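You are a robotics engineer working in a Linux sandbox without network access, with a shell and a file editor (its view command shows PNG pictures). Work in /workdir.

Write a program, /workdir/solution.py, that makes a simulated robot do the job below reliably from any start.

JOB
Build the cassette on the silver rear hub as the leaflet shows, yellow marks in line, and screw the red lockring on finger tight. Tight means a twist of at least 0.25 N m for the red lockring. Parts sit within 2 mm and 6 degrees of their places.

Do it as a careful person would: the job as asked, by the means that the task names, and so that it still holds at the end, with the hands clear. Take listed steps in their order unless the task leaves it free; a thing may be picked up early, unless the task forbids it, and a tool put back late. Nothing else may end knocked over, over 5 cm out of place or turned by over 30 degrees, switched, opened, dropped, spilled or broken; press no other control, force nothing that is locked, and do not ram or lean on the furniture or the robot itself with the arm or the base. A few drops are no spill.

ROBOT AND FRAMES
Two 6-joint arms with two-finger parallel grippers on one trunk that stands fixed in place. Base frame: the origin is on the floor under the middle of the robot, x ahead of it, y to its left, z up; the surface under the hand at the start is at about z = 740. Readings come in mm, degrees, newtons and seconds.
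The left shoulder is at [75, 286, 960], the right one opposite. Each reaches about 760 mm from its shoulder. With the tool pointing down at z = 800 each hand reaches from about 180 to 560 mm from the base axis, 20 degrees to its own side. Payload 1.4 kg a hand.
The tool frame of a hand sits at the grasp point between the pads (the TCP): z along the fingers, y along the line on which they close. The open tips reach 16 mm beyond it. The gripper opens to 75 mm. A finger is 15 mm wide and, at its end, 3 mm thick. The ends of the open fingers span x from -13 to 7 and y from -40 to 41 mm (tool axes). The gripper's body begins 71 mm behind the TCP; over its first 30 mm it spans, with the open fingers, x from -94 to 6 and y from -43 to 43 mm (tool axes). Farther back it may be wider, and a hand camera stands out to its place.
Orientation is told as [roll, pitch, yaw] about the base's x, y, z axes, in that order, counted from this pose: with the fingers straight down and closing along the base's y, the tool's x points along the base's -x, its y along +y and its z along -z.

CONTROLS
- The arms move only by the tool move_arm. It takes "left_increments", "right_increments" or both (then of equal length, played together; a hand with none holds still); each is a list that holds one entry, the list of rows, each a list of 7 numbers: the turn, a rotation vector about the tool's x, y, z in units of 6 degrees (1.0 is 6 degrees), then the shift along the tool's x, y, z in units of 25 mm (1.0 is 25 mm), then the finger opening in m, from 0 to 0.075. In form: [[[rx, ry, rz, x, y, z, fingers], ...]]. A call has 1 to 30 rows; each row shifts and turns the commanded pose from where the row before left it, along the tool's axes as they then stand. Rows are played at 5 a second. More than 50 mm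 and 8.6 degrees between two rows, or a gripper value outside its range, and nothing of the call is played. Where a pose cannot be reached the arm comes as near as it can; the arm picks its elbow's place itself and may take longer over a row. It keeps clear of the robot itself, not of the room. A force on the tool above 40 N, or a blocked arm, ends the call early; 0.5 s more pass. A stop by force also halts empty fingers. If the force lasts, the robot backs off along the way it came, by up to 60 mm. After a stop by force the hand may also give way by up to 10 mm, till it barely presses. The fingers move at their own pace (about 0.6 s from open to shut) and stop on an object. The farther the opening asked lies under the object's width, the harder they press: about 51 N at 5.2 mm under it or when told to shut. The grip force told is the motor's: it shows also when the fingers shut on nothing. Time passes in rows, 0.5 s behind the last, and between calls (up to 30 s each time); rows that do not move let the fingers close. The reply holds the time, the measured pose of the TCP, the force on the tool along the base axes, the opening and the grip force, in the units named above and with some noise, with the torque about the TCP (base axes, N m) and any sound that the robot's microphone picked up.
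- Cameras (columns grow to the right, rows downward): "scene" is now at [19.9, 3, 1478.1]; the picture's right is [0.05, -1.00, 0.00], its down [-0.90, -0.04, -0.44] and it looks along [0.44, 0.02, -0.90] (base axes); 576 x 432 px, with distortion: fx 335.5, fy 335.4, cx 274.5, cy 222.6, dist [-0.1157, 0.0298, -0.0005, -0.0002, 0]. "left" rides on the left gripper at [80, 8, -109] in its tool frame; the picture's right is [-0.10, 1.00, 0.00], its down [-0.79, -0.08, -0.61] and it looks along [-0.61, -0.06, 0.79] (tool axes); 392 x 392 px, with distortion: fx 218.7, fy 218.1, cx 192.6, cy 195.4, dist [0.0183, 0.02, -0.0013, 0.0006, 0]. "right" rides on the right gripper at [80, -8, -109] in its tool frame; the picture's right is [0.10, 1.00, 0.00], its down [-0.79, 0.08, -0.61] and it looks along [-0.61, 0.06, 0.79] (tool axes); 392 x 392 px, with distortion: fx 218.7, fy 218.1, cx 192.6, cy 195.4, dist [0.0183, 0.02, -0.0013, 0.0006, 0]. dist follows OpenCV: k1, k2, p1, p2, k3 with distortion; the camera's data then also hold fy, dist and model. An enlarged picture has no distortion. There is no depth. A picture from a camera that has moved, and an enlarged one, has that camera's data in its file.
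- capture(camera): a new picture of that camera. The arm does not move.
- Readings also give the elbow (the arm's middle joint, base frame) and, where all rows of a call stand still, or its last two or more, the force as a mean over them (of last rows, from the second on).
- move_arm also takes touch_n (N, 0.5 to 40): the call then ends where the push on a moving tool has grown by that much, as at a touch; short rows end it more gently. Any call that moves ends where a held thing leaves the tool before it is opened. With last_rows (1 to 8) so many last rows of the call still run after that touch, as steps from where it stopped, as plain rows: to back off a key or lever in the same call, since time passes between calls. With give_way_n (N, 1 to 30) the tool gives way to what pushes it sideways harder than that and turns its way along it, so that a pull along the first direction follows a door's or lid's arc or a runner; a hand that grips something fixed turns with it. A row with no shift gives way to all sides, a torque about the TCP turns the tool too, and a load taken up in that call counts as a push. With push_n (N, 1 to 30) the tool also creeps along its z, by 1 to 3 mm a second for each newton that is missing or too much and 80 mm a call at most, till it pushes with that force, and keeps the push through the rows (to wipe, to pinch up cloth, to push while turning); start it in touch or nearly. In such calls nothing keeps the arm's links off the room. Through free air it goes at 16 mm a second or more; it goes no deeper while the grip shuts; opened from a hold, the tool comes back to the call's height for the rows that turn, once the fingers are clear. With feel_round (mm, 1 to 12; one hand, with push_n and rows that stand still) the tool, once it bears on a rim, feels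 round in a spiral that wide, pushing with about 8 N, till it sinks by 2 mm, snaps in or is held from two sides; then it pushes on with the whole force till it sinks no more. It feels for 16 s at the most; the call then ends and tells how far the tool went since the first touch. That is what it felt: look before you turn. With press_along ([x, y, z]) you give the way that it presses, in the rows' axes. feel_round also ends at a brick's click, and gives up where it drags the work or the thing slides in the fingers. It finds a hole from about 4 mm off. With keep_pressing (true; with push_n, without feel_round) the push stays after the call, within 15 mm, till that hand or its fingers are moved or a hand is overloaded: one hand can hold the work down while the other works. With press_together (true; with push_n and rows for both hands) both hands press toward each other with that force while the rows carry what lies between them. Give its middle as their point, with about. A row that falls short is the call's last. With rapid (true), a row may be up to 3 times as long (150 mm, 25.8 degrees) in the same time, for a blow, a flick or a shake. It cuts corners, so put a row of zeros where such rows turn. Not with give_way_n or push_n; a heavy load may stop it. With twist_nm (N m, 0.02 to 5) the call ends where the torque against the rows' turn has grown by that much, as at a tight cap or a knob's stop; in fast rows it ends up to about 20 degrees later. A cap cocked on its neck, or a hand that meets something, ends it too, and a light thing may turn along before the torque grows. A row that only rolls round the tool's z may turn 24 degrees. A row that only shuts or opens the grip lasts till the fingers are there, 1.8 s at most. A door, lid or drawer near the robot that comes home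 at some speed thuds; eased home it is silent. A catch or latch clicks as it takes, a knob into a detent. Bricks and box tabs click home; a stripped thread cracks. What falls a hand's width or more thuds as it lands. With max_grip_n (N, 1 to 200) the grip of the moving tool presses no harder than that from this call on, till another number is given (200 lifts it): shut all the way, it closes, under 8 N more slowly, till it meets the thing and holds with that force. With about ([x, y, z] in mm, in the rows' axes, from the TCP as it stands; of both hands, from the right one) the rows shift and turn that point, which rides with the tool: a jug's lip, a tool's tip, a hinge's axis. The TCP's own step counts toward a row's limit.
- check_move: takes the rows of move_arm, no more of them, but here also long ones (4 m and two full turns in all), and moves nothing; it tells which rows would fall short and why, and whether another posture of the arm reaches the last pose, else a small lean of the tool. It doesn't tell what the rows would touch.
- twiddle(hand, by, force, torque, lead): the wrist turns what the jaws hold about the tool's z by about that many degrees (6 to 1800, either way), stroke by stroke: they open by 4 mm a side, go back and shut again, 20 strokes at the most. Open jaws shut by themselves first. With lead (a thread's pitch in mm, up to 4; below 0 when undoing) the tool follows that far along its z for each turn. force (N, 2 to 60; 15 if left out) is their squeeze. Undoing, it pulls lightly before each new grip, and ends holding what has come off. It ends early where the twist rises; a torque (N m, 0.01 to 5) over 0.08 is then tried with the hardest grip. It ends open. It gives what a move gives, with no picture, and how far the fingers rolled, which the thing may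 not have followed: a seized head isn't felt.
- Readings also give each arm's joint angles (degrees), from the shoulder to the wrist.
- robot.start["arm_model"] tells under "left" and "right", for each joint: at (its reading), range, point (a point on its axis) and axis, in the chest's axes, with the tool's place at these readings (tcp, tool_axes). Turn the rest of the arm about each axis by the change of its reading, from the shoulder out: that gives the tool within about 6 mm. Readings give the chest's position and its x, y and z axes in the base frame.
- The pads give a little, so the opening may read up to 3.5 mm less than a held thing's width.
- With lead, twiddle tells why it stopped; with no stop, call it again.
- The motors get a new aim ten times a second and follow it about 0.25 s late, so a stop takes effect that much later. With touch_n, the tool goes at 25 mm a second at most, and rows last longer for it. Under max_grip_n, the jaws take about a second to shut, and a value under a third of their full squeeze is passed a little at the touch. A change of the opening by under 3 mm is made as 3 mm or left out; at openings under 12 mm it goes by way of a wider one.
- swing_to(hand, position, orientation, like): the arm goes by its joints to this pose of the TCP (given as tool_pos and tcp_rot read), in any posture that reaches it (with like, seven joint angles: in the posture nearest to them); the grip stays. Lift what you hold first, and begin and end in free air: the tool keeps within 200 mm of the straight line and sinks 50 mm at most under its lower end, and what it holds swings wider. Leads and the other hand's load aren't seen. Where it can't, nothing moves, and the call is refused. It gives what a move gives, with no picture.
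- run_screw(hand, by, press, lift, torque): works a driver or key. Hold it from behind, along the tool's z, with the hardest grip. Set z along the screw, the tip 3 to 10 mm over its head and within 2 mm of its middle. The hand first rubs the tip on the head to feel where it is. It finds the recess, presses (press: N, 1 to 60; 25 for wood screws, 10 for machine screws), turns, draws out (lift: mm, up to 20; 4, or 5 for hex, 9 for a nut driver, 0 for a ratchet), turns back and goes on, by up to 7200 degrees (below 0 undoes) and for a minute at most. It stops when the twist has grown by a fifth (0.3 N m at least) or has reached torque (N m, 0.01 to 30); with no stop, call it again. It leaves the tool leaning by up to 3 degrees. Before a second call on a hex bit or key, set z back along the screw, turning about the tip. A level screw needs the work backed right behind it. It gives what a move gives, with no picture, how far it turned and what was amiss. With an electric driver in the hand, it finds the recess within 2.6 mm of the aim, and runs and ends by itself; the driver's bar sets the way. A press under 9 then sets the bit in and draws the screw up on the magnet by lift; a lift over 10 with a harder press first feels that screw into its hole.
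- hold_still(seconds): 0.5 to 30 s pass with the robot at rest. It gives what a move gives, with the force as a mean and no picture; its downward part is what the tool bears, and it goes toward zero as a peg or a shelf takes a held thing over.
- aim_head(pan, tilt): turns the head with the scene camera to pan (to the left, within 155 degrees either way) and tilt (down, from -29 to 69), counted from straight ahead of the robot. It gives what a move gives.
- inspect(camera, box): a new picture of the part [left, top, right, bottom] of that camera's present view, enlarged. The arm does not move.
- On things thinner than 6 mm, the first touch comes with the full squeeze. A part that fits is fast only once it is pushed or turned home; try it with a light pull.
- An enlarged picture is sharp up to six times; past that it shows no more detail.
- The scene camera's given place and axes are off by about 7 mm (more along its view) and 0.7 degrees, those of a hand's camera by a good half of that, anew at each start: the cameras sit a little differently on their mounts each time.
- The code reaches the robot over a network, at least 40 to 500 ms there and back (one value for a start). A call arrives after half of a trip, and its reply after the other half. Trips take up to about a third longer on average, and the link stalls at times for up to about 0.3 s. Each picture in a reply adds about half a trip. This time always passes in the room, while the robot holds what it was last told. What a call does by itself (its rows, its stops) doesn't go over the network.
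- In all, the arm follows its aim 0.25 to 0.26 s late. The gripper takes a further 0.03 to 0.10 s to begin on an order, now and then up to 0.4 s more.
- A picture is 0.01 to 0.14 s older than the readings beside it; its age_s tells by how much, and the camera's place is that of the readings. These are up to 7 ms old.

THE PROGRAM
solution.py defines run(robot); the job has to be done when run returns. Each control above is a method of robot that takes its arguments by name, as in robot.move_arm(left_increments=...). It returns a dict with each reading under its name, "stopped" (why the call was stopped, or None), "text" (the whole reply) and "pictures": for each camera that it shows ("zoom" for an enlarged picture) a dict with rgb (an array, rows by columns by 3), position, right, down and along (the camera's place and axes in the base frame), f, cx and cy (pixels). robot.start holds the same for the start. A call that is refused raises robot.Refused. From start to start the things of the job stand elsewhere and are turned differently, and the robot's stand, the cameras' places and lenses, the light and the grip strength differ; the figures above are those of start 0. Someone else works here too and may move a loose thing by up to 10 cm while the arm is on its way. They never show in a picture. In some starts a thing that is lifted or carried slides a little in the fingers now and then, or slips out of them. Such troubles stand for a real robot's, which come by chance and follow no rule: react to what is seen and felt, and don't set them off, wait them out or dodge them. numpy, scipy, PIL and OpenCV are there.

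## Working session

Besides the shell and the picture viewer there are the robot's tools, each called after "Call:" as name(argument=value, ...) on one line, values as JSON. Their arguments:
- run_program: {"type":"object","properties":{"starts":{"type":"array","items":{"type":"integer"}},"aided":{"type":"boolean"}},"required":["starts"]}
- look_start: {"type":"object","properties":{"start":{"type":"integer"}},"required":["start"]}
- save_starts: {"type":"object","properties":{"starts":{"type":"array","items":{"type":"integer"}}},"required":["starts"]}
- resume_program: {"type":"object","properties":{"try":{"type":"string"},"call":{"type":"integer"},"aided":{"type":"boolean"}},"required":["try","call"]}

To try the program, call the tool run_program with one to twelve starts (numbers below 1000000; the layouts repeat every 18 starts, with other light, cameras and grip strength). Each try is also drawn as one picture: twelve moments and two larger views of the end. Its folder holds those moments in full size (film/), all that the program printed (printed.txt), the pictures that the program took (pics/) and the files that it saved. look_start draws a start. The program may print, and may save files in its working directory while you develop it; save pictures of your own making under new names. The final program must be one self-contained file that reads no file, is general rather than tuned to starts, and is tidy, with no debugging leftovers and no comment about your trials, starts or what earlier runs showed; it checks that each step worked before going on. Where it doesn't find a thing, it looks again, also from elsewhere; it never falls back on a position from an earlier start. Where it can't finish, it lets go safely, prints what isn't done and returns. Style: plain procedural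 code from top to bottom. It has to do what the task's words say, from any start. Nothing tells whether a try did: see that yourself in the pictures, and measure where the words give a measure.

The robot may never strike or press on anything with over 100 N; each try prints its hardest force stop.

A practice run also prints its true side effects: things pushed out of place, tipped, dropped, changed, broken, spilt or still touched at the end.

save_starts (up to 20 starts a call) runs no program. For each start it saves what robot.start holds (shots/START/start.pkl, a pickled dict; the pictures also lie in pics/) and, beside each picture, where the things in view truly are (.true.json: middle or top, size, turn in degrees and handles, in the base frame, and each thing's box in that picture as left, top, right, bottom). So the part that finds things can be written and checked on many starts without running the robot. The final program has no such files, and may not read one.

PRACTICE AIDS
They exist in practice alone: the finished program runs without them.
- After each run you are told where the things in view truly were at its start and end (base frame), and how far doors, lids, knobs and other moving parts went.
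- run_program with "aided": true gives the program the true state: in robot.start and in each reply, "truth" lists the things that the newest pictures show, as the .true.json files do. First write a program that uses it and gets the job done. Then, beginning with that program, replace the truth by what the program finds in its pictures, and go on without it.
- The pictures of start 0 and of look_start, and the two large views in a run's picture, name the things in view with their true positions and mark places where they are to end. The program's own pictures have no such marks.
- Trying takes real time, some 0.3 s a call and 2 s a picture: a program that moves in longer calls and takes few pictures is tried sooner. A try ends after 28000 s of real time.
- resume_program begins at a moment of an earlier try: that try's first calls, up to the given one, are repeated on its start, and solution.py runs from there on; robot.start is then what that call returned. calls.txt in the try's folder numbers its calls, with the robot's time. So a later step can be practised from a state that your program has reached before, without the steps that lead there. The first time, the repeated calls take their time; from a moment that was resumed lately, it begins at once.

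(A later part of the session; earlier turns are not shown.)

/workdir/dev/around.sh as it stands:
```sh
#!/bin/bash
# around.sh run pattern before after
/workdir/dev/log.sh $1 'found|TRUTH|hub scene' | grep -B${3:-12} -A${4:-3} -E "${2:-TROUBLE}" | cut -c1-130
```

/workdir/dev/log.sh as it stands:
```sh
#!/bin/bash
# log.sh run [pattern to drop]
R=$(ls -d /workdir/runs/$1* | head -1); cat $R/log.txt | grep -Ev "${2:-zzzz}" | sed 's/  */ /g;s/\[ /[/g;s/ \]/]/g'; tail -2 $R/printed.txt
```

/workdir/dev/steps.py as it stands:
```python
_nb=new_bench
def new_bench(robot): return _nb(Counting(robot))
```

```bash
cd /workdir; dev/log.sh 042_start66 'found|hub scene|mark ' | grep -v "TRUTH.*\(spacer\|teen\|twenty-one\|four\|lock\|eleven\|hub\|board\)" | cut -c1-170 | sed -n '8,45p'; grep -v "^[0-9]* *\[\"[a-z]* joints allow[^\"]*\"\]$" runs/042_start66/texts.txt | cut -c1-300 | head
```

```text
[38 49s] hub hand #3 0.82 [0.1 -0.5 -0.2 -0. 0. -0.]
[41 65s] hub hand #5 0.80 [4.2 0.7 -3.2 1.1 -1.9 -1.1]
[42 65s] hub hand #6 0.86 [-0.1 0.2 -0. -0.1 0. -0.1]
[42 65s] PART 28 left [18.1 10.1 0.9] 0.00
[44 65s] hub hand #8 0.86 [-0. -0.1 0.1 0. 0. 0.]
[45 65s] hub hand #9 0.86 [0.1 0.1 -0.1 -0. -0. -0.]
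[47 86s] sight #10 0.87 [-8.1 -0.8 -6.1 1.6 1.4 -1.2]
[48 92s] settled [-1.1 -0.8 0.4 0.1 0.3 0.]
[49 92s] sight #11 0.88 [-0.2 -0.7 0.6 -0.1 -0. -0.3]
[50 97s] settled [0.8 1.5 0.9 -0. -0.2 0.2]
[51 97s] sight #12 0.82 [0.1 -0.7 -0.1 0. -0.1 0.1]
[51 97s] close_in [-1. -3.1 -1.2 -0. 0.1 -0.2]
[52 102s] settled [0.4 0.3 -0. 0.2 -0.2 -0.]
[53 102s] sight #13 0.84 [0.1 0.2 -0.1 -0. 0. 0.]
[53 102s] close_in [-0.6 -1.2 -0.2 -0.2 0.3 0.]
[54 107s] settled [-0.5 -0.5 -2.7 -0.1 -0.1 -0.1]
[55 107s] sight #14 0.83 [0.4 0. 0.4 -0. -0.2 0.3]
[55 107s] close_in [1.9 -0.8 2. 0.2 -0.6 0.3]
[56 112s] settled [-1.4 -0. 0.3 -0. 0.3 0.1]
[57 112s] sight #15 0.86 [0.3 -0.4 0.6 0. 0. 0.]
[57 112s] close_in [1.3 -1.2 0.1 0.1 -0.2 -0.1]
[58 115s] gripped 1.30
[59 118s] picked 1.30 [0.4 1.2 -1.6]
[60 120s] STOPPED stopped in row 7 (left hand): the held thing left the tool; the commanded pose is now the measured one
[60 120s] TROUBLE the left arm was stopped in row 7 (left hand): the held thing left the tool; the commanded pose is now the measured one
[61 120s] TRUTH {'name': 'twenty-eight-tooth sprocket', 'centre': [498.0, 150.0, 761.0], 'yaw': -81.0, 'tilt': 12, 'foot_top_z': [746.0, 777.0]}
[61 120s] CHECKPOINT 0_1 61
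[63 132s] settled [-1.4 0.2 1.3 -0. -0.2 -0.4]
[67 146s] settled [-1.2 -0.2 -0.9 -0.1 -0.1 -0.1]
[101 147s] survey 14 [483.5 -100.2 893.] -178.78 759.25
[104 179s] hub hand #17 0.84 [-3. -2.3 0.1 0.2 -0. -0.9]
[105 179s] hub hand #18 0.86 [-0. 0.2 -0.3 -0. 0. 0.]
[107 179s] seated #20 0.14 [-0.1 0.4 33.4] [-7.3 6. -0.1]
[107 179s] TROUBLE the 28-tooth sprocket can't be made out on the hub
[108 179s] TRUTH {'name': 'twenty-eight-tooth sprocket', 'centre': [498.0, 150.0, 761.0], 'yaw': -81.0, 'tilt': 12, 'foot_top_z': [746.0, 777.0]}
[108 179s] CHECKPOINT 0_2 108
[110 196s] settled [1. -0.9 1.5 0. -0.3 -0.1]
[144 197s] survey 14 [483.4 -100.2 893.] -178.80 759.12
60  ["left joints allow a turn about the tool's z of: [130.0, -110.0]", 'stopped in row 7 (left hand): the held thing left the tool; the commanded pose is now the measured one']
```

```bash
cd /workdir && dev/log.sh 042_start72 'hub scene|mark |TRUTH|hub hand' | sed -n '/PART lockring/,$p' | cut -c1-150 | head -50; grep "out of reach" runs/042_start72/texts.txt runs/042_start85/texts.txt | cut -c1-330; dev/around.sh 042_start85 TROUBLE 8 1
```

```text
[556 947s] PART lockring right [19.3 58.9 0.6] 0.00
[561 954s] sight #350 0.85 [-0.4 -2.8 -0.9 -0.1 0. -0.]
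[562 959s] settled [1.1 1.9 -0.5 0.1 -0.2 -0.]
[563 959s] sight #351 0.72 [-0.1 0.5 0.2 -0. 0.2 -0.]
[564 963s] settled [0.4 -0.2 0.5 0.2 -0.3 0.3]
[565 963s] sight #352 0.65 [-0. 0.8 0.1 -0.2 0.3 0.]
[565 963s] close_in [-0.8 0.7 -0.3 -0.4 0.6 -0.3]
[566 967s] settled [0.7 0.6 -0.6 -0.1 -0.1 0.]
[567 967s] sight #353 0.69 [0. -0.4 -0.1 0. -0.2 -0.]
[567 967s] close_in [-1.1 -1.3 0.3 0.1 -0. -0.]
[568 969s] gripped 38.00
[569 971s] picked 38.00 [0.3 -0.6 -1.3]
[573 976s] held #357 0.82 [-0. -0.2 0.6 1.8 1.2 0.]
[573 976s] on hub [0.6 -0.6 38.5] [-2.2 -1. -0.]
[574 983s] settled [0.5 -0.6 -0. 0. 0. -0.1]
[577 983s] held #361 0.80 [0. 0.1 -0. -0.1 0.1 0.]
[577 983s] on hub [0.4 -1.3 18.6] [0.2 -0.4 0.2]
[578 988s] settled [-0.3 -0.1 -0.7 0.1 -0.1 0.3]
[581 988s] held #365 0.85 [-0.1 -0. 0. -0.3 0.4 0.]
[581 988s] on hub [0.2 0.1 2.5] [0.2 -0.2 0.3]
[582 992s] lower -3 [0.6 -0.2 1.9] [-0. 0.2 0.2] [-0.4 -1.7 0.9]
[586 996s] held #369 0.87 [0.1 -0.2 -0.2 -0.8 -0.5 0.]
[586 996s] on hub [0.1 0.1 2.2] [0.3 0.1 -59.9]
[588 1000s] TROUBLE the right arm was short of its aim
[589 1000s] CHECKPOINT 14_1 589
[591 1010s] settled [1.1 0.1 -3. 0.2 0.3 0.1]
[594 1022s] settled [-0. -0.8 -2.7 -0.4 -0. -0.1]
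[613 1023s] found lockring [299.1 98. 757.9] 0.02 0.00 0.55
[613 1023s] survey 1 [439.2 -4. 881.6] 179.89 750.12
[613 1023s] PART lockring left [16.8 43.6 0.4] 0.00
[619 1041s] sight #373 0.46 [-1. -10.1 6.8 3.3 2.6 -0.]
[620 1046s] settled [0.6 1.3 -1.1 0.1 -0.2 0.3]
[621 1046s] sight #374 0.39 [-0.9 2.8 0.2 0. 0.2 0.]
[623 1048s] TROUBLE the lockring is not where it was
[624 1048s] CHECKPOINT 14_2 624
[626 1057s] settled [1. -0.1 -0. -0.3 0.1 -0.2]
[628 1067s] settled [0.1 0.3 -0.5 -0. -0.2 0.]
[647 1068s] found lockring [299.1 98. 757.8] 179.91 0.00 0.55
[647 1068s] survey 1 [439. -4. 881.9] 179.87 750.12
[647 1068s] PART lockring left [14.6 26.7 0.5] 0.00
[653 1086s] sight #378 0.41 [-2. -6.3 6. 2.5 3.1 0.]
[653 1086s] TROUBLE the lockring is not where it was
[654 1086s] CHECKPOINT 14_3 654
[656 1096s] settled [-1. -1. 0.3 0. -0. -0.1]
[658 1106s] settled [-1.1 1. -0.7 0.3 0.3 -0.1]
[677 1108s] found lockring [299.1 98. 757.8] 179.89 0.00 0.55
[677 1108s] survey 1 [439. -4. 882.1] 179.88 750.12
[677 1108s] PART lockring left [15.7 43.6 0.4] 0.00
[683 1126s] sight #382 0.43 [-2.8 -6.7 6.3 3.2 2.4 0.]
[684 1130s] settled [1.8 2. -1.2 0.4 0.1 0.1]
runs/042_start72/texts.txt:588  ['right hand out of reach, approached as far as the arm can: row 9 (row 9: joint 4 at its end (1 is at the shoulder); short by 9.0 mm and 0.0 degrees)', "right joints allow a turn about the tool's z of: [40.0, 0.0]"]
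runs/042_start85/texts.txt:265  ['left hand out of reach, approached as far as the arm can: row 9 (row 9: joint 4, 5 at its end (1 is at the shoulder); short by 6.0 mm and 1.0 degrees)', "left joints allow a turn about the tool's z of: [200.0, -10.0]"]
[256 522s] on hub [0.2 -1. 5.6] [-0.1 0.5 -0.4]
[257 527s] settled [-0.1 -1.3 0. 0. -0.2 -0.1]
[259 527s] held #142 0.70 [-0.1 0.4 -0. -0. 0. 0.1]
[259 527s] on hub [0.2 0.8 2.9] [0. 0.2 -0.]
[260 534s] lower -8 [1.1 -0. -5.4] [-0. -0.1 0.1] [-0.2 0.4 0.8]
[261 537s] lower -17.55 [0.1 -0.7 -14.5] [-0.1 0.5 0.1] [-0.5 -1. -0.3]
[263 537s] held #144 0.78 [-0.4 -1. 0.2 -0. -0. -0.1]
[263 537s] on hub [0.5 0.3 -14.3] [-0.1 0.5 -0.1]
[265 542s] TROUBLE the left arm was short of its aim
[266 542s] CHECKPOINT 4_1 266
```

```bash
cd /workdir && for s in 74 69; do dev/log.sh 042_start$s 'found|hub scene|mark |hub hand' | grep -v "TRUTH.*\(spacer\|teen\|twenty-one\|eight\|lock\|eleven\|hub\|board\)" | sed -n '/PART 24/,/CHECKPOINT/p' | cut -c1-150 | head -44; done
```

```text
[114 182s] PART 24 left [14.8 6.8 0.8] 4.00
[120 196s] sight #54 0.83 [-0.7 -1.4 2. -0.1 0.2 0.]
[121 201s] settled [3.2 -1.2 3.6 -0.6 -1. -0.3]
[122 201s] sight #55 0.90 [-0.5 -1.2 0.2 0.1 -0.1 -0.2]
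[123 205s] settled [0.3 -0.8 -1.4 -0.1 -0.2 -0.1]
[124 205s] sight #56 0.82 [0.1 0.8 0.3 -0. -0. 0.1]
[124 205s] close_in [-0.4 0.9 1.6 0.1 0.1 0.2]
[125 209s] settled [1.4 0.5 0.3 0.1 -0.3 -0.1]
[126 209s] sight #57 0.83 [-1.3 -2.2 -0.2 1.2 -0.2 2.3]
[126 209s] close_in [-3. -3.2 0.4 1.1 0.1 0.2]
[127 213s] settled [-1.5 1.3 -2.3 0.3 0.4 0.2]
[128 213s] sight #58 0.85 [0.1 0.3 -0.3 -0.9 0.2 5.3]
[128 213s] close_in [1.4 -1.5 1.7 -1.2 -0.2 -0.1]
[129 217s] settled [1. 0.5 0.1 0.3 -0.2 -0.1]
[130 217s] sight #59 0.82 [-0.1 -0.2 0.7 2. -0.5 -0.5]
[130 217s] close_in [-0.8 -0.6 1.8 1.7 -0.3 -0.3]
[131 221s] settled [-0.6 -0.4 0.2 -0.2 0. 0.1]
[132 221s] sight #60 0.82 [0.7 -0.1 0.5 2.8 0.8 1.6]
[132 221s] close_in [0.2 -0.9 2.7 3. 0.8 1.7]
[133 224s] settled [-0.1 -0.1 1.3 -0.3 0.3 0.2]
[134 224s] sight #61 0.21 [-1.5 -0.9 2.4 -0.6 -0.5 -30.]
[137 229s] TROUBLE the 24-tooth sprocket is not where it was
[138 229s] TRUTH {'name': 'twenty-four-tooth sprocket', 'centre': [454.0, 111.0, 771.0], 'yaw': -94.0, 'tilt': 10, 'foot_top_z': [760.0, 782.0]}
[138 229s] CHECKPOINT 2_1 138
[204 257s] PART 24 left [16.6 5. 0.9] 4.00
[210 287s] sight #65 0.81 [-0.8 -3.9 0.4 -0.5 -0.5 -0.5]
[211 292s] settled [-0.5 1.1 -2.2 0.2 0.2 0.2]
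[212 292s] sight #66 0.83 [0.4 0.6 0. 0.1 -0. 0.]
[213 296s] settled [0.2 0.7 0.8 0.1 -0.1 -0.]
[214 296s] sight #67 0.82 [0.2 0.5 -0.2 0. 0. 0.]
[214 296s] close_in [-0.2 -0.7 -0.7 -0.1 0.1 0.1]
[215 300s] settled [2.2 0.1 1.2 0. -0.5 -0.1]
[216 300s] sight #68 0.83 [-0.9 -0.4 0.1 0.1 0. -0.2]
[216 300s] close_in [-2.9 -1.1 -1. 0. 0.5 0.1]
[217 304s] settled [0.9 0.4 -0.6 -0. -0.4 0.1]
[218 304s] sight #69 0.85 [0.1 0.3 -0.1 0. 0. 0.1]
[218 304s] close_in [-0.9 -0.6 0.7 0. 0.4 0.1]
[219 307s] gripped 1.20
[220 309s] picked 1.20 [1.4 -0.1 -2.1]
[223 314s] held #71 0.90 [-0.7 -1.6 -0. 0.7 0.4 0.9]
[223 314s] on hub [-1.8 -1.1 37.1] [-1. -0.8 0.9]
[224 320s] settled [0.1 1.7 -6.1 0.7 1.3 0.4]
[226 320s] held #73 0.91 [-1. -1. -0.3 0. 0.1 -0.1]
[226 320s] on hub [0.7 -0.8 11.8] [-0.7 -1.4 0.2]
[112 191s] PART 24 left [11.5 12.1 0.8] 4.00
[118 205s] sight #52 0.88 [-0.4 0.7 1. -0. 0.1 0.]
[119 210s] settled [2.8 -1. 2.1 -0.4 -0.7 -0.3]
[120 210s] sight #53 0.93 [-0.9 -0.7 -0. 0. 0. -0.1]
[121 214s] settled [3.5 -1. 1.9 -0.1 -0.9 -0.2]
[122 214s] sight #54 0.88 [0.3 -0.1 -0. 0. -0.1 0.]
[122 214s] close_in [-3.3 0.6 -1.5 0.1 0.7 0.1]
[123 218s] settled [0.2 0.2 -0. 0. -0. 0.]
[124 218s] sight #55 0.87 [0.2 0.3 0.1 -0. 0. 0.1]
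[124 218s] close_in [-0.1 -0.6 0.4 -0. 0. -0.1]
[125 222s] settled [-0.1 0.7 -1.8 -0. 0.1 0.4]
[126 222s] sight #56 0.89 [0. -0.9 -0.9 0.1 -0.3 2.6]
[126 222s] close_in [0.2 -2. 1.1 0.2 -0.5 -0.4]
[127 226s] settled [0.2 0.8 -0.3 0.2 0.1 -0.]
[128 226s] sight #57 0.88 [0.8 -0.7 0.3 0.3 0.1 -3.]
[128 226s] close_in [0.7 -1.9 1. 0.1 -0.1 -0.]
[129 230s] settled [-0.7 0.3 -0.5 0.3 0.1 -0.1]
[130 230s] sight #58 0.88 [0.3 0.2 0.1 1. -0.3 -1.8]
[130 230s] close_in [1.9 0. 1.8 0.7 -0.4 -1.8]
[131 234s] settled [0.8 -0.8 0.8 -0.4 -0.3 -0.1]
[132 234s] sight #59 0.83 [-1.4 -0.8 1.4 3.5 -0.7 -2.2]
[132 234s] close_in [-2.2 -0.6 2.6 3.8 -0.5 0.1]
[133 238s] settled [-0.3 0.5 -0.3 -0.1 0.3 0.2]
[134 238s] sight #60 0.86 [0.3 0. -0. 1.7 1. 0.9]
[134 238s] close_in [0.5 -1.4 2. 1.8 0.7 0.8]
[135 242s] settled [-0.4 -0.8 -0.2 0.1 0.1 0.]
[136 242s] sight #61 0.84 [1.1 -1. -0.2 2.4 2. 1.2]
[136 242s] close_in [0.8 -1.6 2.5 2.4 1.9 1.2]
[137 246s] settled [1.3 -0.2 1.2 -0.2 -0.3 -0.]
[138 246s] sight #62 0.32 [0.4 -1.7 -0.9 2.3 0.5 -0.7]
[141 250s] TROUBLE the 24-tooth sprocket is not where it was
[142 250s] TRUTH {'name': 'twenty-four-tooth sprocket', 'centre': [456.0, 110.0, 771.0], 'yaw': -109.0, 'tilt': 13, 'foot_top_z': [755.0, 787.0]}
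[142 250s] CHECKPOINT 2_1 142
[211 283s] PART 24 left [9.9 4.1 0.9] 4.00
[217 311s] sight #66 0.86 [1.5 -1.6 2.7 -2. -0.4 0.3]
[218 316s] settled [-1.1 0.6 -1.5 0.2 0.3 -0.2]
[219 316s] sight #67 0.87 [0.4 0.7 0.3 -0. 0. 0.1]
[220 321s] settled [2.9 -0.4 2.4 0.1 -0.6 -0.1]
[221 321s] sight #68 0.83 [0.2 0.6 -0.6 0. -0. 0.1]
[221 321s] close_in [-2.7 -0. -2.5 0. 0.5 0.1]
[222 324s] settled [-0.3 0. -0.9 -0. -0. 0.1]
[223 324s] sight #69 0.84 [-0.2 -0.5 0.2 -0. -0. -0.1]
[223 324s] close_in [0.3 -1.3 1.5 0. 0. -0.3]
[224 329s] settled [-1.9 1.5 -1.7 0.1 0.3 0.1]
```

```bash
cd /workdir; wc -l dev/src/*; cat dev/mk.sh; cat dev/full.py
```

```text
  104 dev/src/10_geom.py
  186 dev/src/20_vision.py
  204 dev/src/30_shapes.py
  209 dev/src/40_arms.py
  238 dev/src/50_looking.py
  113 dev/src/60_travel.py
  162 dev/src/70_grasps.py
  128 dev/src/80_picking.py
  243 dev/src/85_placing.py
  105 dev/src/88_lockring.py
  129 dev/src/90_job.py
 1821 total
#!/bin/bash
# mk.sh experiment.py [run:checkpoint:stop ...]
cd /workdir; for f in dev/src/*.py; do cat $f; echo; echo; done > solution.py; cat dev/harness.py dev/steps.py $1 >> solution.py
shift; echo "STATES=[]" >> solution.py
for a in "$@"; do IFS=: read r c s <<< "$a"; echo "STATES.append(('$(cat runs/$r/cp_$c.txt)',(${s:-99},${c#*_})))" >> solution.py; grep "CHECKPOINT $c " runs/$r/log.txt | sed "s/^/$r /"; done; python3 -m py_compile solution.py
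TRIES=4
```

```bash
cd /workdir; cat dev/src/10_geom* dev/src/20_vision* dev/src/30_shapes*
```

```text
from contextlib import suppress
from functools import cache
from itertools import product
from types import SimpleNamespace

import cv2
import numpy as np
from scipy.signal import fftconvolve
from scipy.spatial.transform import Rotation

# ---------------------------------------------------------------- geometry
# Lengths are in mm and angles in degrees. A pose is a pair (position, axes).

UP = np.array([0.0, 0.0, 1.0])
HAND_DOWN = np.diag([-1.0, 1.0, -1.0])
SIDE = {"left": 1, "right": -1}
OTHER = {"left": "right", "right": "left"}


class Trouble(Exception):
    """A step that could not be completed."""


def turn(vector):
    return Rotation.from_rotvec(np.asarray(vector, float), degrees=True).as_matrix()


def turn_vector(axes):
    return Rotation.from_matrix(axes).as_rotvec(degrees=True)


def about(axis, angle):
    c, s = np.cos(np.radians(angle)), np.sin(np.radians(angle))
    i, j = {"x": (1, 2), "y": (2, 0), "z": (0, 1)}[axis]
    axes = np.eye(3)
    axes[i, i], axes[i, j], axes[j, i], axes[j, j] = c, -s, s, c
    return axes


def norm(vector):
    return float(np.linalg.norm(vector))


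def unit(vector):
    return vector / np.linalg.norm(vector, axis=-1, keepdims=True)


def wrap(angle):
    return (angle + 180) % 360 - 180


def bearing(vector):
    return float(np.degrees(np.arctan2(vector[1], vector[0])))


def polar(radius, angle, z=0.0):
    angle = np.radians(angle)
    return np.stack(np.broadcast_arrays(radius * np.cos(angle), radius * np.sin(angle), z), -1).astype(float)


def compose(a, b):
    return a[0] + a[1] @ b[0], a[1] @ b[1]


def inverse(a):
    return -a[1].T @ a[0], a[1].T


def relative(a, b):
    """Pose b in the frame of pose a."""
    return compose(inverse(a), b)


def difference(a, b):
    """The shift and the turn that lead from pose b to pose a."""
    return np.r_[a[0] - b[0], turn_vector(a[1] @ b[1].T)]


def shifted(pose, shift):
    return pose[0] + shift, pose[1]


def turned(pose, rotation, centre):
    return centre + rotation @ (pose[0] - centre), rotation @ pose[1]


def between(a, b, share):
    return a[0] + (b[0] - a[0]) * share, turn(turn_vector(b[1] @ a[1].T) * share) @ a[1]


def levelling(axes):
    """The least rotation that stands the z of these axes upright."""
    axis = np.cross(axes[:, 2], UP)
    return turn(axis / max(norm(axis), 1e-9) * tilt_of(axes))


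def tilt_of(axes):
    return float(np.degrees(np.arccos(np.clip(axes[2, 2], -1, 1))))


def heading(axes):
    return bearing((levelling(axes) @ axes)[:, 0])


# ---------------------------------------------------------------- fitting outlines to pictures
# A view is a picture with its camera's pose (columns: right, down, along).
# An outline is a function of the eye's place in a thing's own frame. It gives rows of
# edge point (3), edge direction (3), weight (1) for the edges that can be seen from there.


def camera_pose(picture):
    axes = np.column_stack([picture["right"], picture["down"], picture["along"]])
    return np.array(picture["position"], float), Rotation.from_matrix(axes).as_matrix()


def make_view(picture, pose):
    return {"pose": pose, "f": np.array([picture["f"], picture.get("fy", picture["f"])]),
            "centre": np.array([picture["cx"], picture["cy"]]), "dist": picture.get("dist"),
            "image": np.asarray(picture["rgb"], np.float32), "hidden": None}


def project(view, points):
    local = (points - view["pose"][0]) @ view["pose"][1]
    flat = local[..., :2] / np.maximum(local[..., 2:], 1.0)
    if view["dist"] is not None:
        r2 = np.minimum((flat ** 2).sum(-1, keepdims=True), 2.0)
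        flat = flat * (1 + view["dist"][0] * r2 + view["dist"][1] * r2 ** 2)
    return flat * view["f"] + view["centre"]


def in_picture(view, pixels, margin):
    size = np.array(view["image"].shape[1::-1]) - 1
    return ((pixels >= margin) & (pixels <= size - margin)).all(-1)


def sample(image, pixels):
    pixels = pixels.astype(np.float32)
    return cv2.remap(image, pixels[..., 0], pixels[..., 1], cv2.INTER_LINEAR, borderMode=cv2.BORDER_REPLICATE)


def colours(view, pose, points):
    """The colours seen at points that are given in the frame of pose."""
    pixels = project(view, points @ pose[1].T + pose[0])
    return sample(view["image"], pixels.reshape(-1, pixels.shape[-2], 2)).reshape(*points.shape[:-1], 3)


def projected_edges(view, outline, pose):
    """World points, pixels, image normals and weights of the outline's edges within the picture."""
    edges = outline((view["pose"][0] - pose[0]) @ pose[1])
    points = edges[:, :3] @ pose[1].T + pose[0]
    pixels = project(view, points)
    along = project(view, points + 0.01 * edges[:, 3:6] @ pose[1].T) - pixels
    normals = unit(along[:, ::-1] * [1, -1] + 1e-12)
    keep = in_picture(view, pixels, 3) & (edges[:, 6] > 0)
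    if view["hidden"]:
        keep &= ~view["hidden"](points)
    return points[keep], pixels[keep], normals[keep], edges[keep, 6]


def nearest_edges(view, pixels, normals, reach):
    """Distance along each normal to the clearest edge nearby, and how sure that edge is (0 to 1)."""
    steps = np.arange(-reach - 2.5, reach + 2.6, 0.5)
    line = pixels[:, None] + steps[:, None] * normals[:, None]
    side = normals[:, None, ::-1] * [1, -1]
    profile = sum(sample(view["image"], line + k * side) for k in (-1, 0, 1)) / 3
    kernel = np.arange(-4, 5) * np.exp(-0.5 * (np.arange(-4, 5) / 1.6) ** 2)
    slope = cv2.filter2D(profile, -1, (kernel / (kernel @ np.arange(-2, 2.1, 0.5)))[None])
    slope = np.linalg.norm(slope, axis=2) / np.sqrt(1.0 + profile.mean(2) / 40)
    left, middle, right = slope[:, 3:-5], slope[:, 4:-4], slope[:, 5:-3]
    peaks = np.where((middle >= left) & (middle > right), middle, 0)
    best = (np.sqrt(peaks) * np.exp(-0.5 * (steps[4:-4] / reach) ** 2)).argmax(1)
    rows = np.arange(len(best))
    a, b, c = left[rows, best], middle[rows, best], right[rows, best]
    offset = steps[4:-4][best] + 0.25 * np.clip((a - c) / np.minimum(a - 2 * b + c, -1e-6), -2, 2)
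    return offset, np.clip((peaks[rows, best] - 1.2) / 3.0, 0, 1)


def refine(views, outline, pose, slack, reaches=(6, 4, 2.5, 1.5), anchor=None):
    """Fit a pose to the edges in the views. Slack is how far it may lie from anchor, along
    and about the anchor's axes. Gives the pose and the share of the outline that was matched."""
    anchor = anchor or pose
    frame = np.kron(np.eye(2), anchor[1].T)
    stiffness = frame.T @ np.diag(1.0 / np.asarray(slack, float) ** 2) @ frame
    share = 0.0
    for reach in reaches:
        blocks = []
        for view in views:
            points, pixels, normals, weights = projected_edges(view, outline, pose)
            if len(points) < 8:
                continue
            offsets, sure = nearest_edges(view, pixels, normals, reach)
            pull = np.column_stack([((project(view, points + step) - pixels) * normals).sum(1) * 100
                                    for step in np.eye(3) * 0.01])
            blocks.append(np.column_stack([pull, np.radians(np.cross(points - pose[0], pull)), offsets, sure, weights]))
        if not blocks:
            return pose, 0.0
        blocks = np.vstack(blocks)
        slopes, offsets, sure, weights = blocks[:, :6], blocks[:, 6], blocks[:, 7], blocks[:, 8]
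        away = difference(pose, anchor)
        step = np.zeros(6)
        for spread in np.geomspace(reach, max(reach / 5, 0.35), 6):
            trust = sure * weights / (1 + ((offsets - slopes @ step) / spread) ** 2) ** 1.5
            weighted = slopes.T * trust / (1 + spread) ** 2
            step = np.linalg.solve(weighted @ slopes + stiffness, weighted @ offsets - stiffness @ away)
        pose = pose[0] + step[:3], turn(step[3:]) @ pose[1]
        share = float((weights * sure * (np.abs(offsets - slopes @ step) < 0.8)).sum() / weights.sum())
    return pose, share


def edge_maps(view):
    """Half-size maps of edge strength for twelve edge directions."""
    if "edge maps" not in view:
        image = cv2.GaussianBlur(view["image"], (0, 0), 1.0)
        scale = 8 * np.sqrt(1.0 + image.mean(2, keepdims=True) / 40)
        dx, dy = cv2.Sobel(image, -1, 1, 0) / scale, cv2.Sobel(image, -1, 0, 1) / scale
        xx, xy, yy = (dx * dx).sum(2), (dx * dy).sum(2), (dy * dy).sum(2)
        total = xx + yy + 1e-6
        maps = []
        for c, s, _ in polar(1, np.arange(0, 180, 15)):
            part = (c * c * xx + 2 * c * s * xy + s * s * yy) / total
            strength = (part ** 4 * total / (total + 6.0)).astype(np.float32)
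            maps.append(cv2.GaussianBlur(strength, (0, 0), 1.2)[::2, ::2])
        view["edge maps"] = np.array(maps)
    return view["edge maps"]


def direction_bins(normals):
    return np.round(np.arctan2(normals[:, 1], normals[:, 0]) / np.radians(15)).astype(int) % 12


def search(view, outline, guesses, span, keep=4):
    """Slide each guessed pose across the line of sight by up to span; give the best few."""
    eye = view["pose"][0]
    depth = (guesses[0][0] - eye) @ view["pose"][1][:, 2]
    reach = int(span * view["f"][0] / depth / 2) + 1
    maps = np.pad(edge_maps(view), ((0, 0), (reach, reach), (reach, reach)))
    found = []
    for pose in guesses:
        _, pixels, normals, weights = projected_edges(view, outline, pose)
        if len(pixels) < 8:
            continue
        picks = np.linspace(0, len(pixels) - 1, min(len(pixels), 200)).astype(int)
        bins, cells = direction_bins(normals), np.round(pixels / 2).astype(int)
        score = sum(weights[i] * maps[bins[i], cells[i, 1]:cells[i, 1] + 2 * reach + 1,
                                      cells[i, 0]:cells[i, 0] + 2 * reach + 1] for i in picks)
        row, column = np.unravel_index(score.argmax(), score.shape)
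        sight = (pose[0] - eye) @ view["pose"][1]
        moved = sight + np.r_[2 * (np.array([column, row]) - reach) * sight[2] / view["f"], 0]
        swing = turn(view["pose"][1] @ np.degrees(np.cross(unit(sight), unit(moved))))
        found.append((score.max() / weights[picks].sum(), (eye + view["pose"][1] @ moved, swing @ pose[1])))
    return [pose for _, pose in sorted(found, key=lambda item: -item[0])[:keep]]


def triangulate(views, outline, pose, eye, span):
    """Slide the pose along the line of sight from eye to where all the views agree best."""
    shifts = np.arange(-span, span + 0.1, 0.3)[:, None] * unit(pose[0] - eye)
    score = np.zeros(len(shifts))
    for view in views:
        points, _, normals, weights = projected_edges(view, outline, pose)
        maps = edge_maps(view)
        cells = np.round(project(view, points + shifts[:, None]) / 2).astype(int).clip(0, np.array(maps.shape[:0:-1]) - 1)
        score += maps[direction_bins(normals), cells[..., 1], cells[..., 0]] @ weights
    return shifted(pose, shifts[score.argmax()])


def guesses_round(view, pose, depth, tilt, spin):
    """Poses spread along the line of sight, tipped toward the eye, and spun about their z."""
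    sight = unit(pose[0] - view["pose"][0])
    across = unit(np.cross(sight, pose[1][:, 2]))

    def spread(span, step):
        count = int(np.ceil(span / step - 0.5))
        return np.arange(-count, count + 1) * step

    distance = norm(pose[0] - view["pose"][0])
    return [(pose[0] + d * sight, turn(t * across) @ turn(r * sight) @ pose[1] @ about("z", s))
            for d in spread(depth, 0.03 * distance) for t in spread(tilt, 2.5)
            for r in spread(tilt, 4.0) for s in spread(spin, 3.5)]


def locate(views, outline, pose, slack, span, depth=0.0, tilt=0.0, spin=0.0):
    """Search for the outline near pose in each view, then fit it to all of them."""
    starts = [pose]
    for view in views:
        found = search(view, outline, guesses_round(view, pose, depth, tilt, spin), span)
        starts += [triangulate(views, outline, start, view["pose"][0], 1.5 * span) if views[1:] else start for start in found]
    fits = [refine(views, outline, start, slack, (6, 4, 4, 2.5, 1.5), pose) for start in starts]
    return max(fits, key=lambda fit: fit[1])


# ---------------------------------------------------------------- the shapes of the things
# A part's frame lies in the middle of its top face, with z up and x toward its yellow mark.
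# The hub's frame lies in the middle of the freehub's top rim, with x toward its yellow stripe.

SPROCKETS = (28, 24, 21, 19, 17, 15, 13, 11)
LIGHTENING_HOLES = {28: (38.25, 3.8), 24: (34.25, 3.9), 21: (31.2, 3.25), 19: (29.18, 2.1)}
LEAFLET_ORDER = [28] + [kind for teeth in SPROCKETS[1:-1] for kind in ("spacer", teeth)] + [11, "lockring"]
FREEHUB_LENGTH = 33.35
AXLE_HEIGHT = 8.2
RIBS = [(22.5, 7.3)] + [(middle, 9.8) for middle in range(60, 301, 40)] + [(337.5, 7.3)]


def name_of(kind):
    return f"{kind}-tooth sprocket" if kind in SPROCKETS else kind


def pitch_radius(teeth):
    return 6.35 / np.sin(np.pi / teeth)


def radius_of(kind):
    return {"spacer": 21.5, "lockring": 20.0}.get(kind) or pitch_radius(kind) + 2


def height_of(kind):
    return {"spacer": 2.85, "lockring": 10.0, 11: 4.8}.get(kind, 1.8)


def rim_height_of(kind):
    return {"spacer": 3.0, "lockring": 4.5}.get(kind, 1.8)


def stack_top(stack):
    """The height in the hub's frame that these parts reach on it."""
    return sum(height_of(kind) for kind in stack) - FREEHUB_LENGTH


def stack_levels(stack):
    return [(kind, stack_top(stack[:count + 1])) for count, kind in enumerate(stack)]


def segment(a, b, count, weight=1.0):
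    a, b = np.asarray(a, float), np.asarray(b, float)
    points = a + (b - a) * (np.arange(count)[:, None] + 0.5) / count
    return np.column_stack([points, np.tile(unit(b - a), (count, 1)), np.full(count, weight)])


def arc(radius, z, count, weight=1.0, middle=0.0, half=180.0, centre=(0, 0, 0)):
    angles = middle + half * ((np.arange(count) + 0.5) * 2 / count - 1)
    return np.column_stack([polar(radius, angles, z) + centre, polar(1, angles + 90), np.full(count, weight)])


def behind_cylinder(points, eye, radius, top, bottom):
    """Which points are hidden from the eye by an upright cylinder round the z axis."""
    sight = eye - points
    rise = np.where(np.abs(sight[:, 2]) < 1e-6, 1e-6, sight[:, 2])
    ends = np.sort([(bottom - points[:, 2]) / rise, (top - points[:, 2]) / rise], axis=0).clip(0, 1)
    closest = -(points[:, :2] * sight[:, :2]).sum(1) / ((sight[:, :2] ** 2).sum(1) + 1e-9)
    nearest = points[:, :2] + sight[:, :2] * closest.clip(ends[0], ends[1])[:, None]
    return (ends[1] - ends[0] > 1e-3) & (np.linalg.norm(nearest, axis=1) < radius)


def without(edges, hidden):
    return np.column_stack([edges[:, :6], edges[:, 6] * ~hidden])


@cache
def sprocket_outline(teeth):
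    pitch, backward = 360 / teeth, [1, 1, 1, -1, -1, -1, 1]
    angles = 90 + pitch * (0.5 + np.arange(teeth)[:, None] + [-0.305, -0.075, 0.075, 0.305, 0.5])
    corners = polar(pitch_radius(teeth) - 2.8 / teeth + np.array([-2.43, 3.02, 3.02, -2.43, -3.63]), angles)
    if teeth == 11:
        corners[:, [0, 3]] += 0.25 * (corners[:, [1, 2]] - corners[:, [0, 3]])
    rim = [segment(tooth[a], tooth[a + 1], count) for tooth in corners for a, count in ((0, 3), (1, 1), (2, 3))]
    if teeth > 11:
        rim += [segment(tooth[3], tooth[4], 1) for tooth in corners]
        rim += [segment(tooth[4], after[0], 1) for tooth, after in zip(corners, np.roll(corners, -1, 0))]
    count = sum(len(rows) for rows in rim)
    if teeth in LIGHTENING_HOLES:
        circle, radius = LIGHTENING_HOLES[teeth]
        rim += [arc(radius, 0, 8, centre=polar(circle, angle)) * backward for angle in range(15, 360, 30)]
    bore = [arc(16.2, 0, 2, 1.0, angle, 7) for angle in range(0, 360, 40)]
    bore += [arc(17.66, 0, 2, 1.0, angle, 7) for angle, _ in RIBS]
    rim = np.vstack(rim + [np.vstack(bore) * backward])
    outward = np.cross(rim[:, 3:6], UP)

    def outline(eye):
        facing = ((eye - rim[:, :3]) * outward).sum(1) > 0
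        under = rim[:count][facing[:count]] - [0, 0, 1.8, 0, 0, 0, 0.4]
        return np.vstack([np.column_stack([rim[:, :6], np.where(facing, 0.5, 1.0)]), under])

    return outline


def ring_outline(outer, inner, thickness, depth):
    def outline(eye):
        near = bearing(eye)
        side = 1.0 if norm(eye[:2]) > 0.45 * eye[2] else 0.0
        return np.vstack([arc(outer, 0, 36, 1.0, near + 180, 90), arc(outer, 0, 36, 0.5, near, 90),
                          arc(outer, -thickness, 30, side, near, 75), arc(inner, 0, 30, 1.0, near, 90),
                          arc(inner, 0, 30, 0.5, near + 180, 90), arc(inner, -depth, 16, 0.5 * side, near + 180, 45)])

    return outline


def part_outline(kind):
    if kind == "spacer":
        return ring_outline(21.45, 17.6, 2.1, 2.2)
    if kind == "lockring":
        return ring_outline(19.68, 11.58, 4.4, 5.2)
    return sprocket_outline(kind)


def on_hub_outline(kind, height):
    """A part's outline without what the hub hides when the part's top face is at this height on it."""
    part = part_outline(kind)

    def outline(eye):
        edges = part(eye)
        hidden = behind_cylinder(edges[:, :3], eye, 18.2, -height, -height - FREEHUB_LENGTH)
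        return without(edges, hidden | behind_cylinder(edges[:, :3], eye, 5.5, AXLE_HEIGHT - height, -height - 20))

    return outline


def hub_outline(stack):
    """The hub with these parts on it."""
    top = np.vstack([arc(4.06, 8.18, 20), arc(7.52, 2.26, 24), arc(14.58, 0, 40, 0.7), arc(15.47, 0, 40)]
                    + [arc(17.3, -0.9, 3, 1.0, middle, 0.8 * half) for middle, half in RIBS])
    stripe = np.vstack([segment(polar(15.47, a, 0), polar(15.47, a, -15.15), 6) for a in (-13.2, 13.2)]
                       + [arc(15.47, -15.15, 5, 1.0, 0, 11)])
    flange = np.vstack([arc(29, -38, 60), arc(20.47, -33.6, 40)]
                       + [arc(1.1, -38, 5, 0.7, centre=polar(24.93, a)) for a in np.arange(16) * 22.5])
    sprockets = [(kind, level) for kind, level in stack_levels(stack) if kind in SPROCKETS]
    solids = [(4.9, 7.5, 0), (15.3, -0.2, -FREEHUB_LENGTH), (20.0, -33.8, -38)]
    solids += [(radius_of(kind) - 4, level - 0.4, level - 1.4) for kind, level in sprockets]
    solids += [(21.0, level - 0.2, level - 2.6) for kind, level in stack_levels(stack)[-2:] if kind == "spacer"]
    solids += [(20.0, level + 1, level - 10) for kind, level in stack_levels(stack) if kind == "lockring"]

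    def outline(eye):
        edges = [top, arc(4.85, 7.44, 10, 0.5, bearing(eye) + 180, 70)] + [stripe] * (abs(bearing(eye)) < 40)
        edges = [] if "lockring" in stack else edges
        lower = [] if stack else [flange]
        for kind, level in sprockets:
            rows = sprocket_outline(kind)(eye - level * UP) + [0, 0, level, 0, 0, 0, 0]
            near = rows[:, :2] @ unit(eye[:2]) > -5
            rows[:, 6] *= np.where(near, 0.7, 0.3)
            lower.append(rows if kind == sprockets[-1][0] else rows[near & (np.hypot(*rows[:, :2].T) > radius_of(kind) - 7)][::2])
        lower = np.vstack(lower)
        edges = np.vstack(edges + [lower[~behind_cylinder(lower[:, :3], eye, 17.5, 0, -FREEHUB_LENGTH)]])
        for solid in solids:
            edges = edges[~behind_cylinder(edges[:, :3], eye, *solid)]
        return edges

    return outline


def hidden_by_hand(tool, width, eye):
    """A test for the points that the fingers or the gripper's body hide from the eye."""
    eye = (eye - tool[0]) @ tool[1]

    def hidden(points):
        points = (points - tool[0]) @ tool[1]

        def crossing(axis, level):
            share = (level - points[:, axis]) / (eye[axis] - points[:, axis] + 1e-9)
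            return (points + (eye - points) * np.where((share > -0.01) & (share < 1), share, 1e6)[:, None]).T

        x, y, _ = crossing(2, -62)
        found = (x > -94) & (x < 10) & (np.abs(y) < 46)
        for side, (beyond, tip) in product((1, -1), ((0, 17), (3, 17), (8, -12), (15, -28))):
            x, _, z = crossing(1, side * (width / 2 + beyond))
            found |= (z < tip) & (z > -65) & (x < 8) & (x > 0.9 * (z - 16) - 6)
        return found

    return hidden


def hidden_by_part(kind, pose, eye):
    """A test for the points that a part hides from the eye."""
    eye = (eye - pose[0]) @ pose[1]

    def hidden(points):
        points = (points - pose[0]) @ pose[1]
        found = np.zeros(len(points), bool)
        for level in (0.5, -height_of(kind)):
            share = (level - points[:, 2]) / (eye[2] - points[:, 2])
            radius = np.linalg.norm((points + (eye - points) * share[:, None])[:, :2], axis=1)
            found |= (share > 0) & (radius < radius_of(kind) + 1) & (radius > (11 if kind == "lockring" else 16))
        return found

    return hidden


def finger_outline(eye):
    """The edges of the open fingers that the hand's own camera sees, in the tool's frame."""
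    edges = []
    for side in (1, -1):
        ends = [((7, 40.33, 14.5), (7, 45.04, -12), 12, 1), ((7, 45.04, -12), (7, 52.3, -28), 12, 1),
                ((4.5, 37.5, 15.7), (-3.4, 37.5, 15.7), 6, 1), ((-4.4, 37.5, 15.7), (-23, 37.5, -6), 14, 1),
                ((7, 38.9, 15.6), (7, 39.3, 15.6), 2, 3)]
        edges += [segment(np.multiply(a, (1, side, 1)), np.multiply(b, (1, side, 1)), count, weight)
                  for a, b, count, weight in ends]
    return np.vstack(edges)
```

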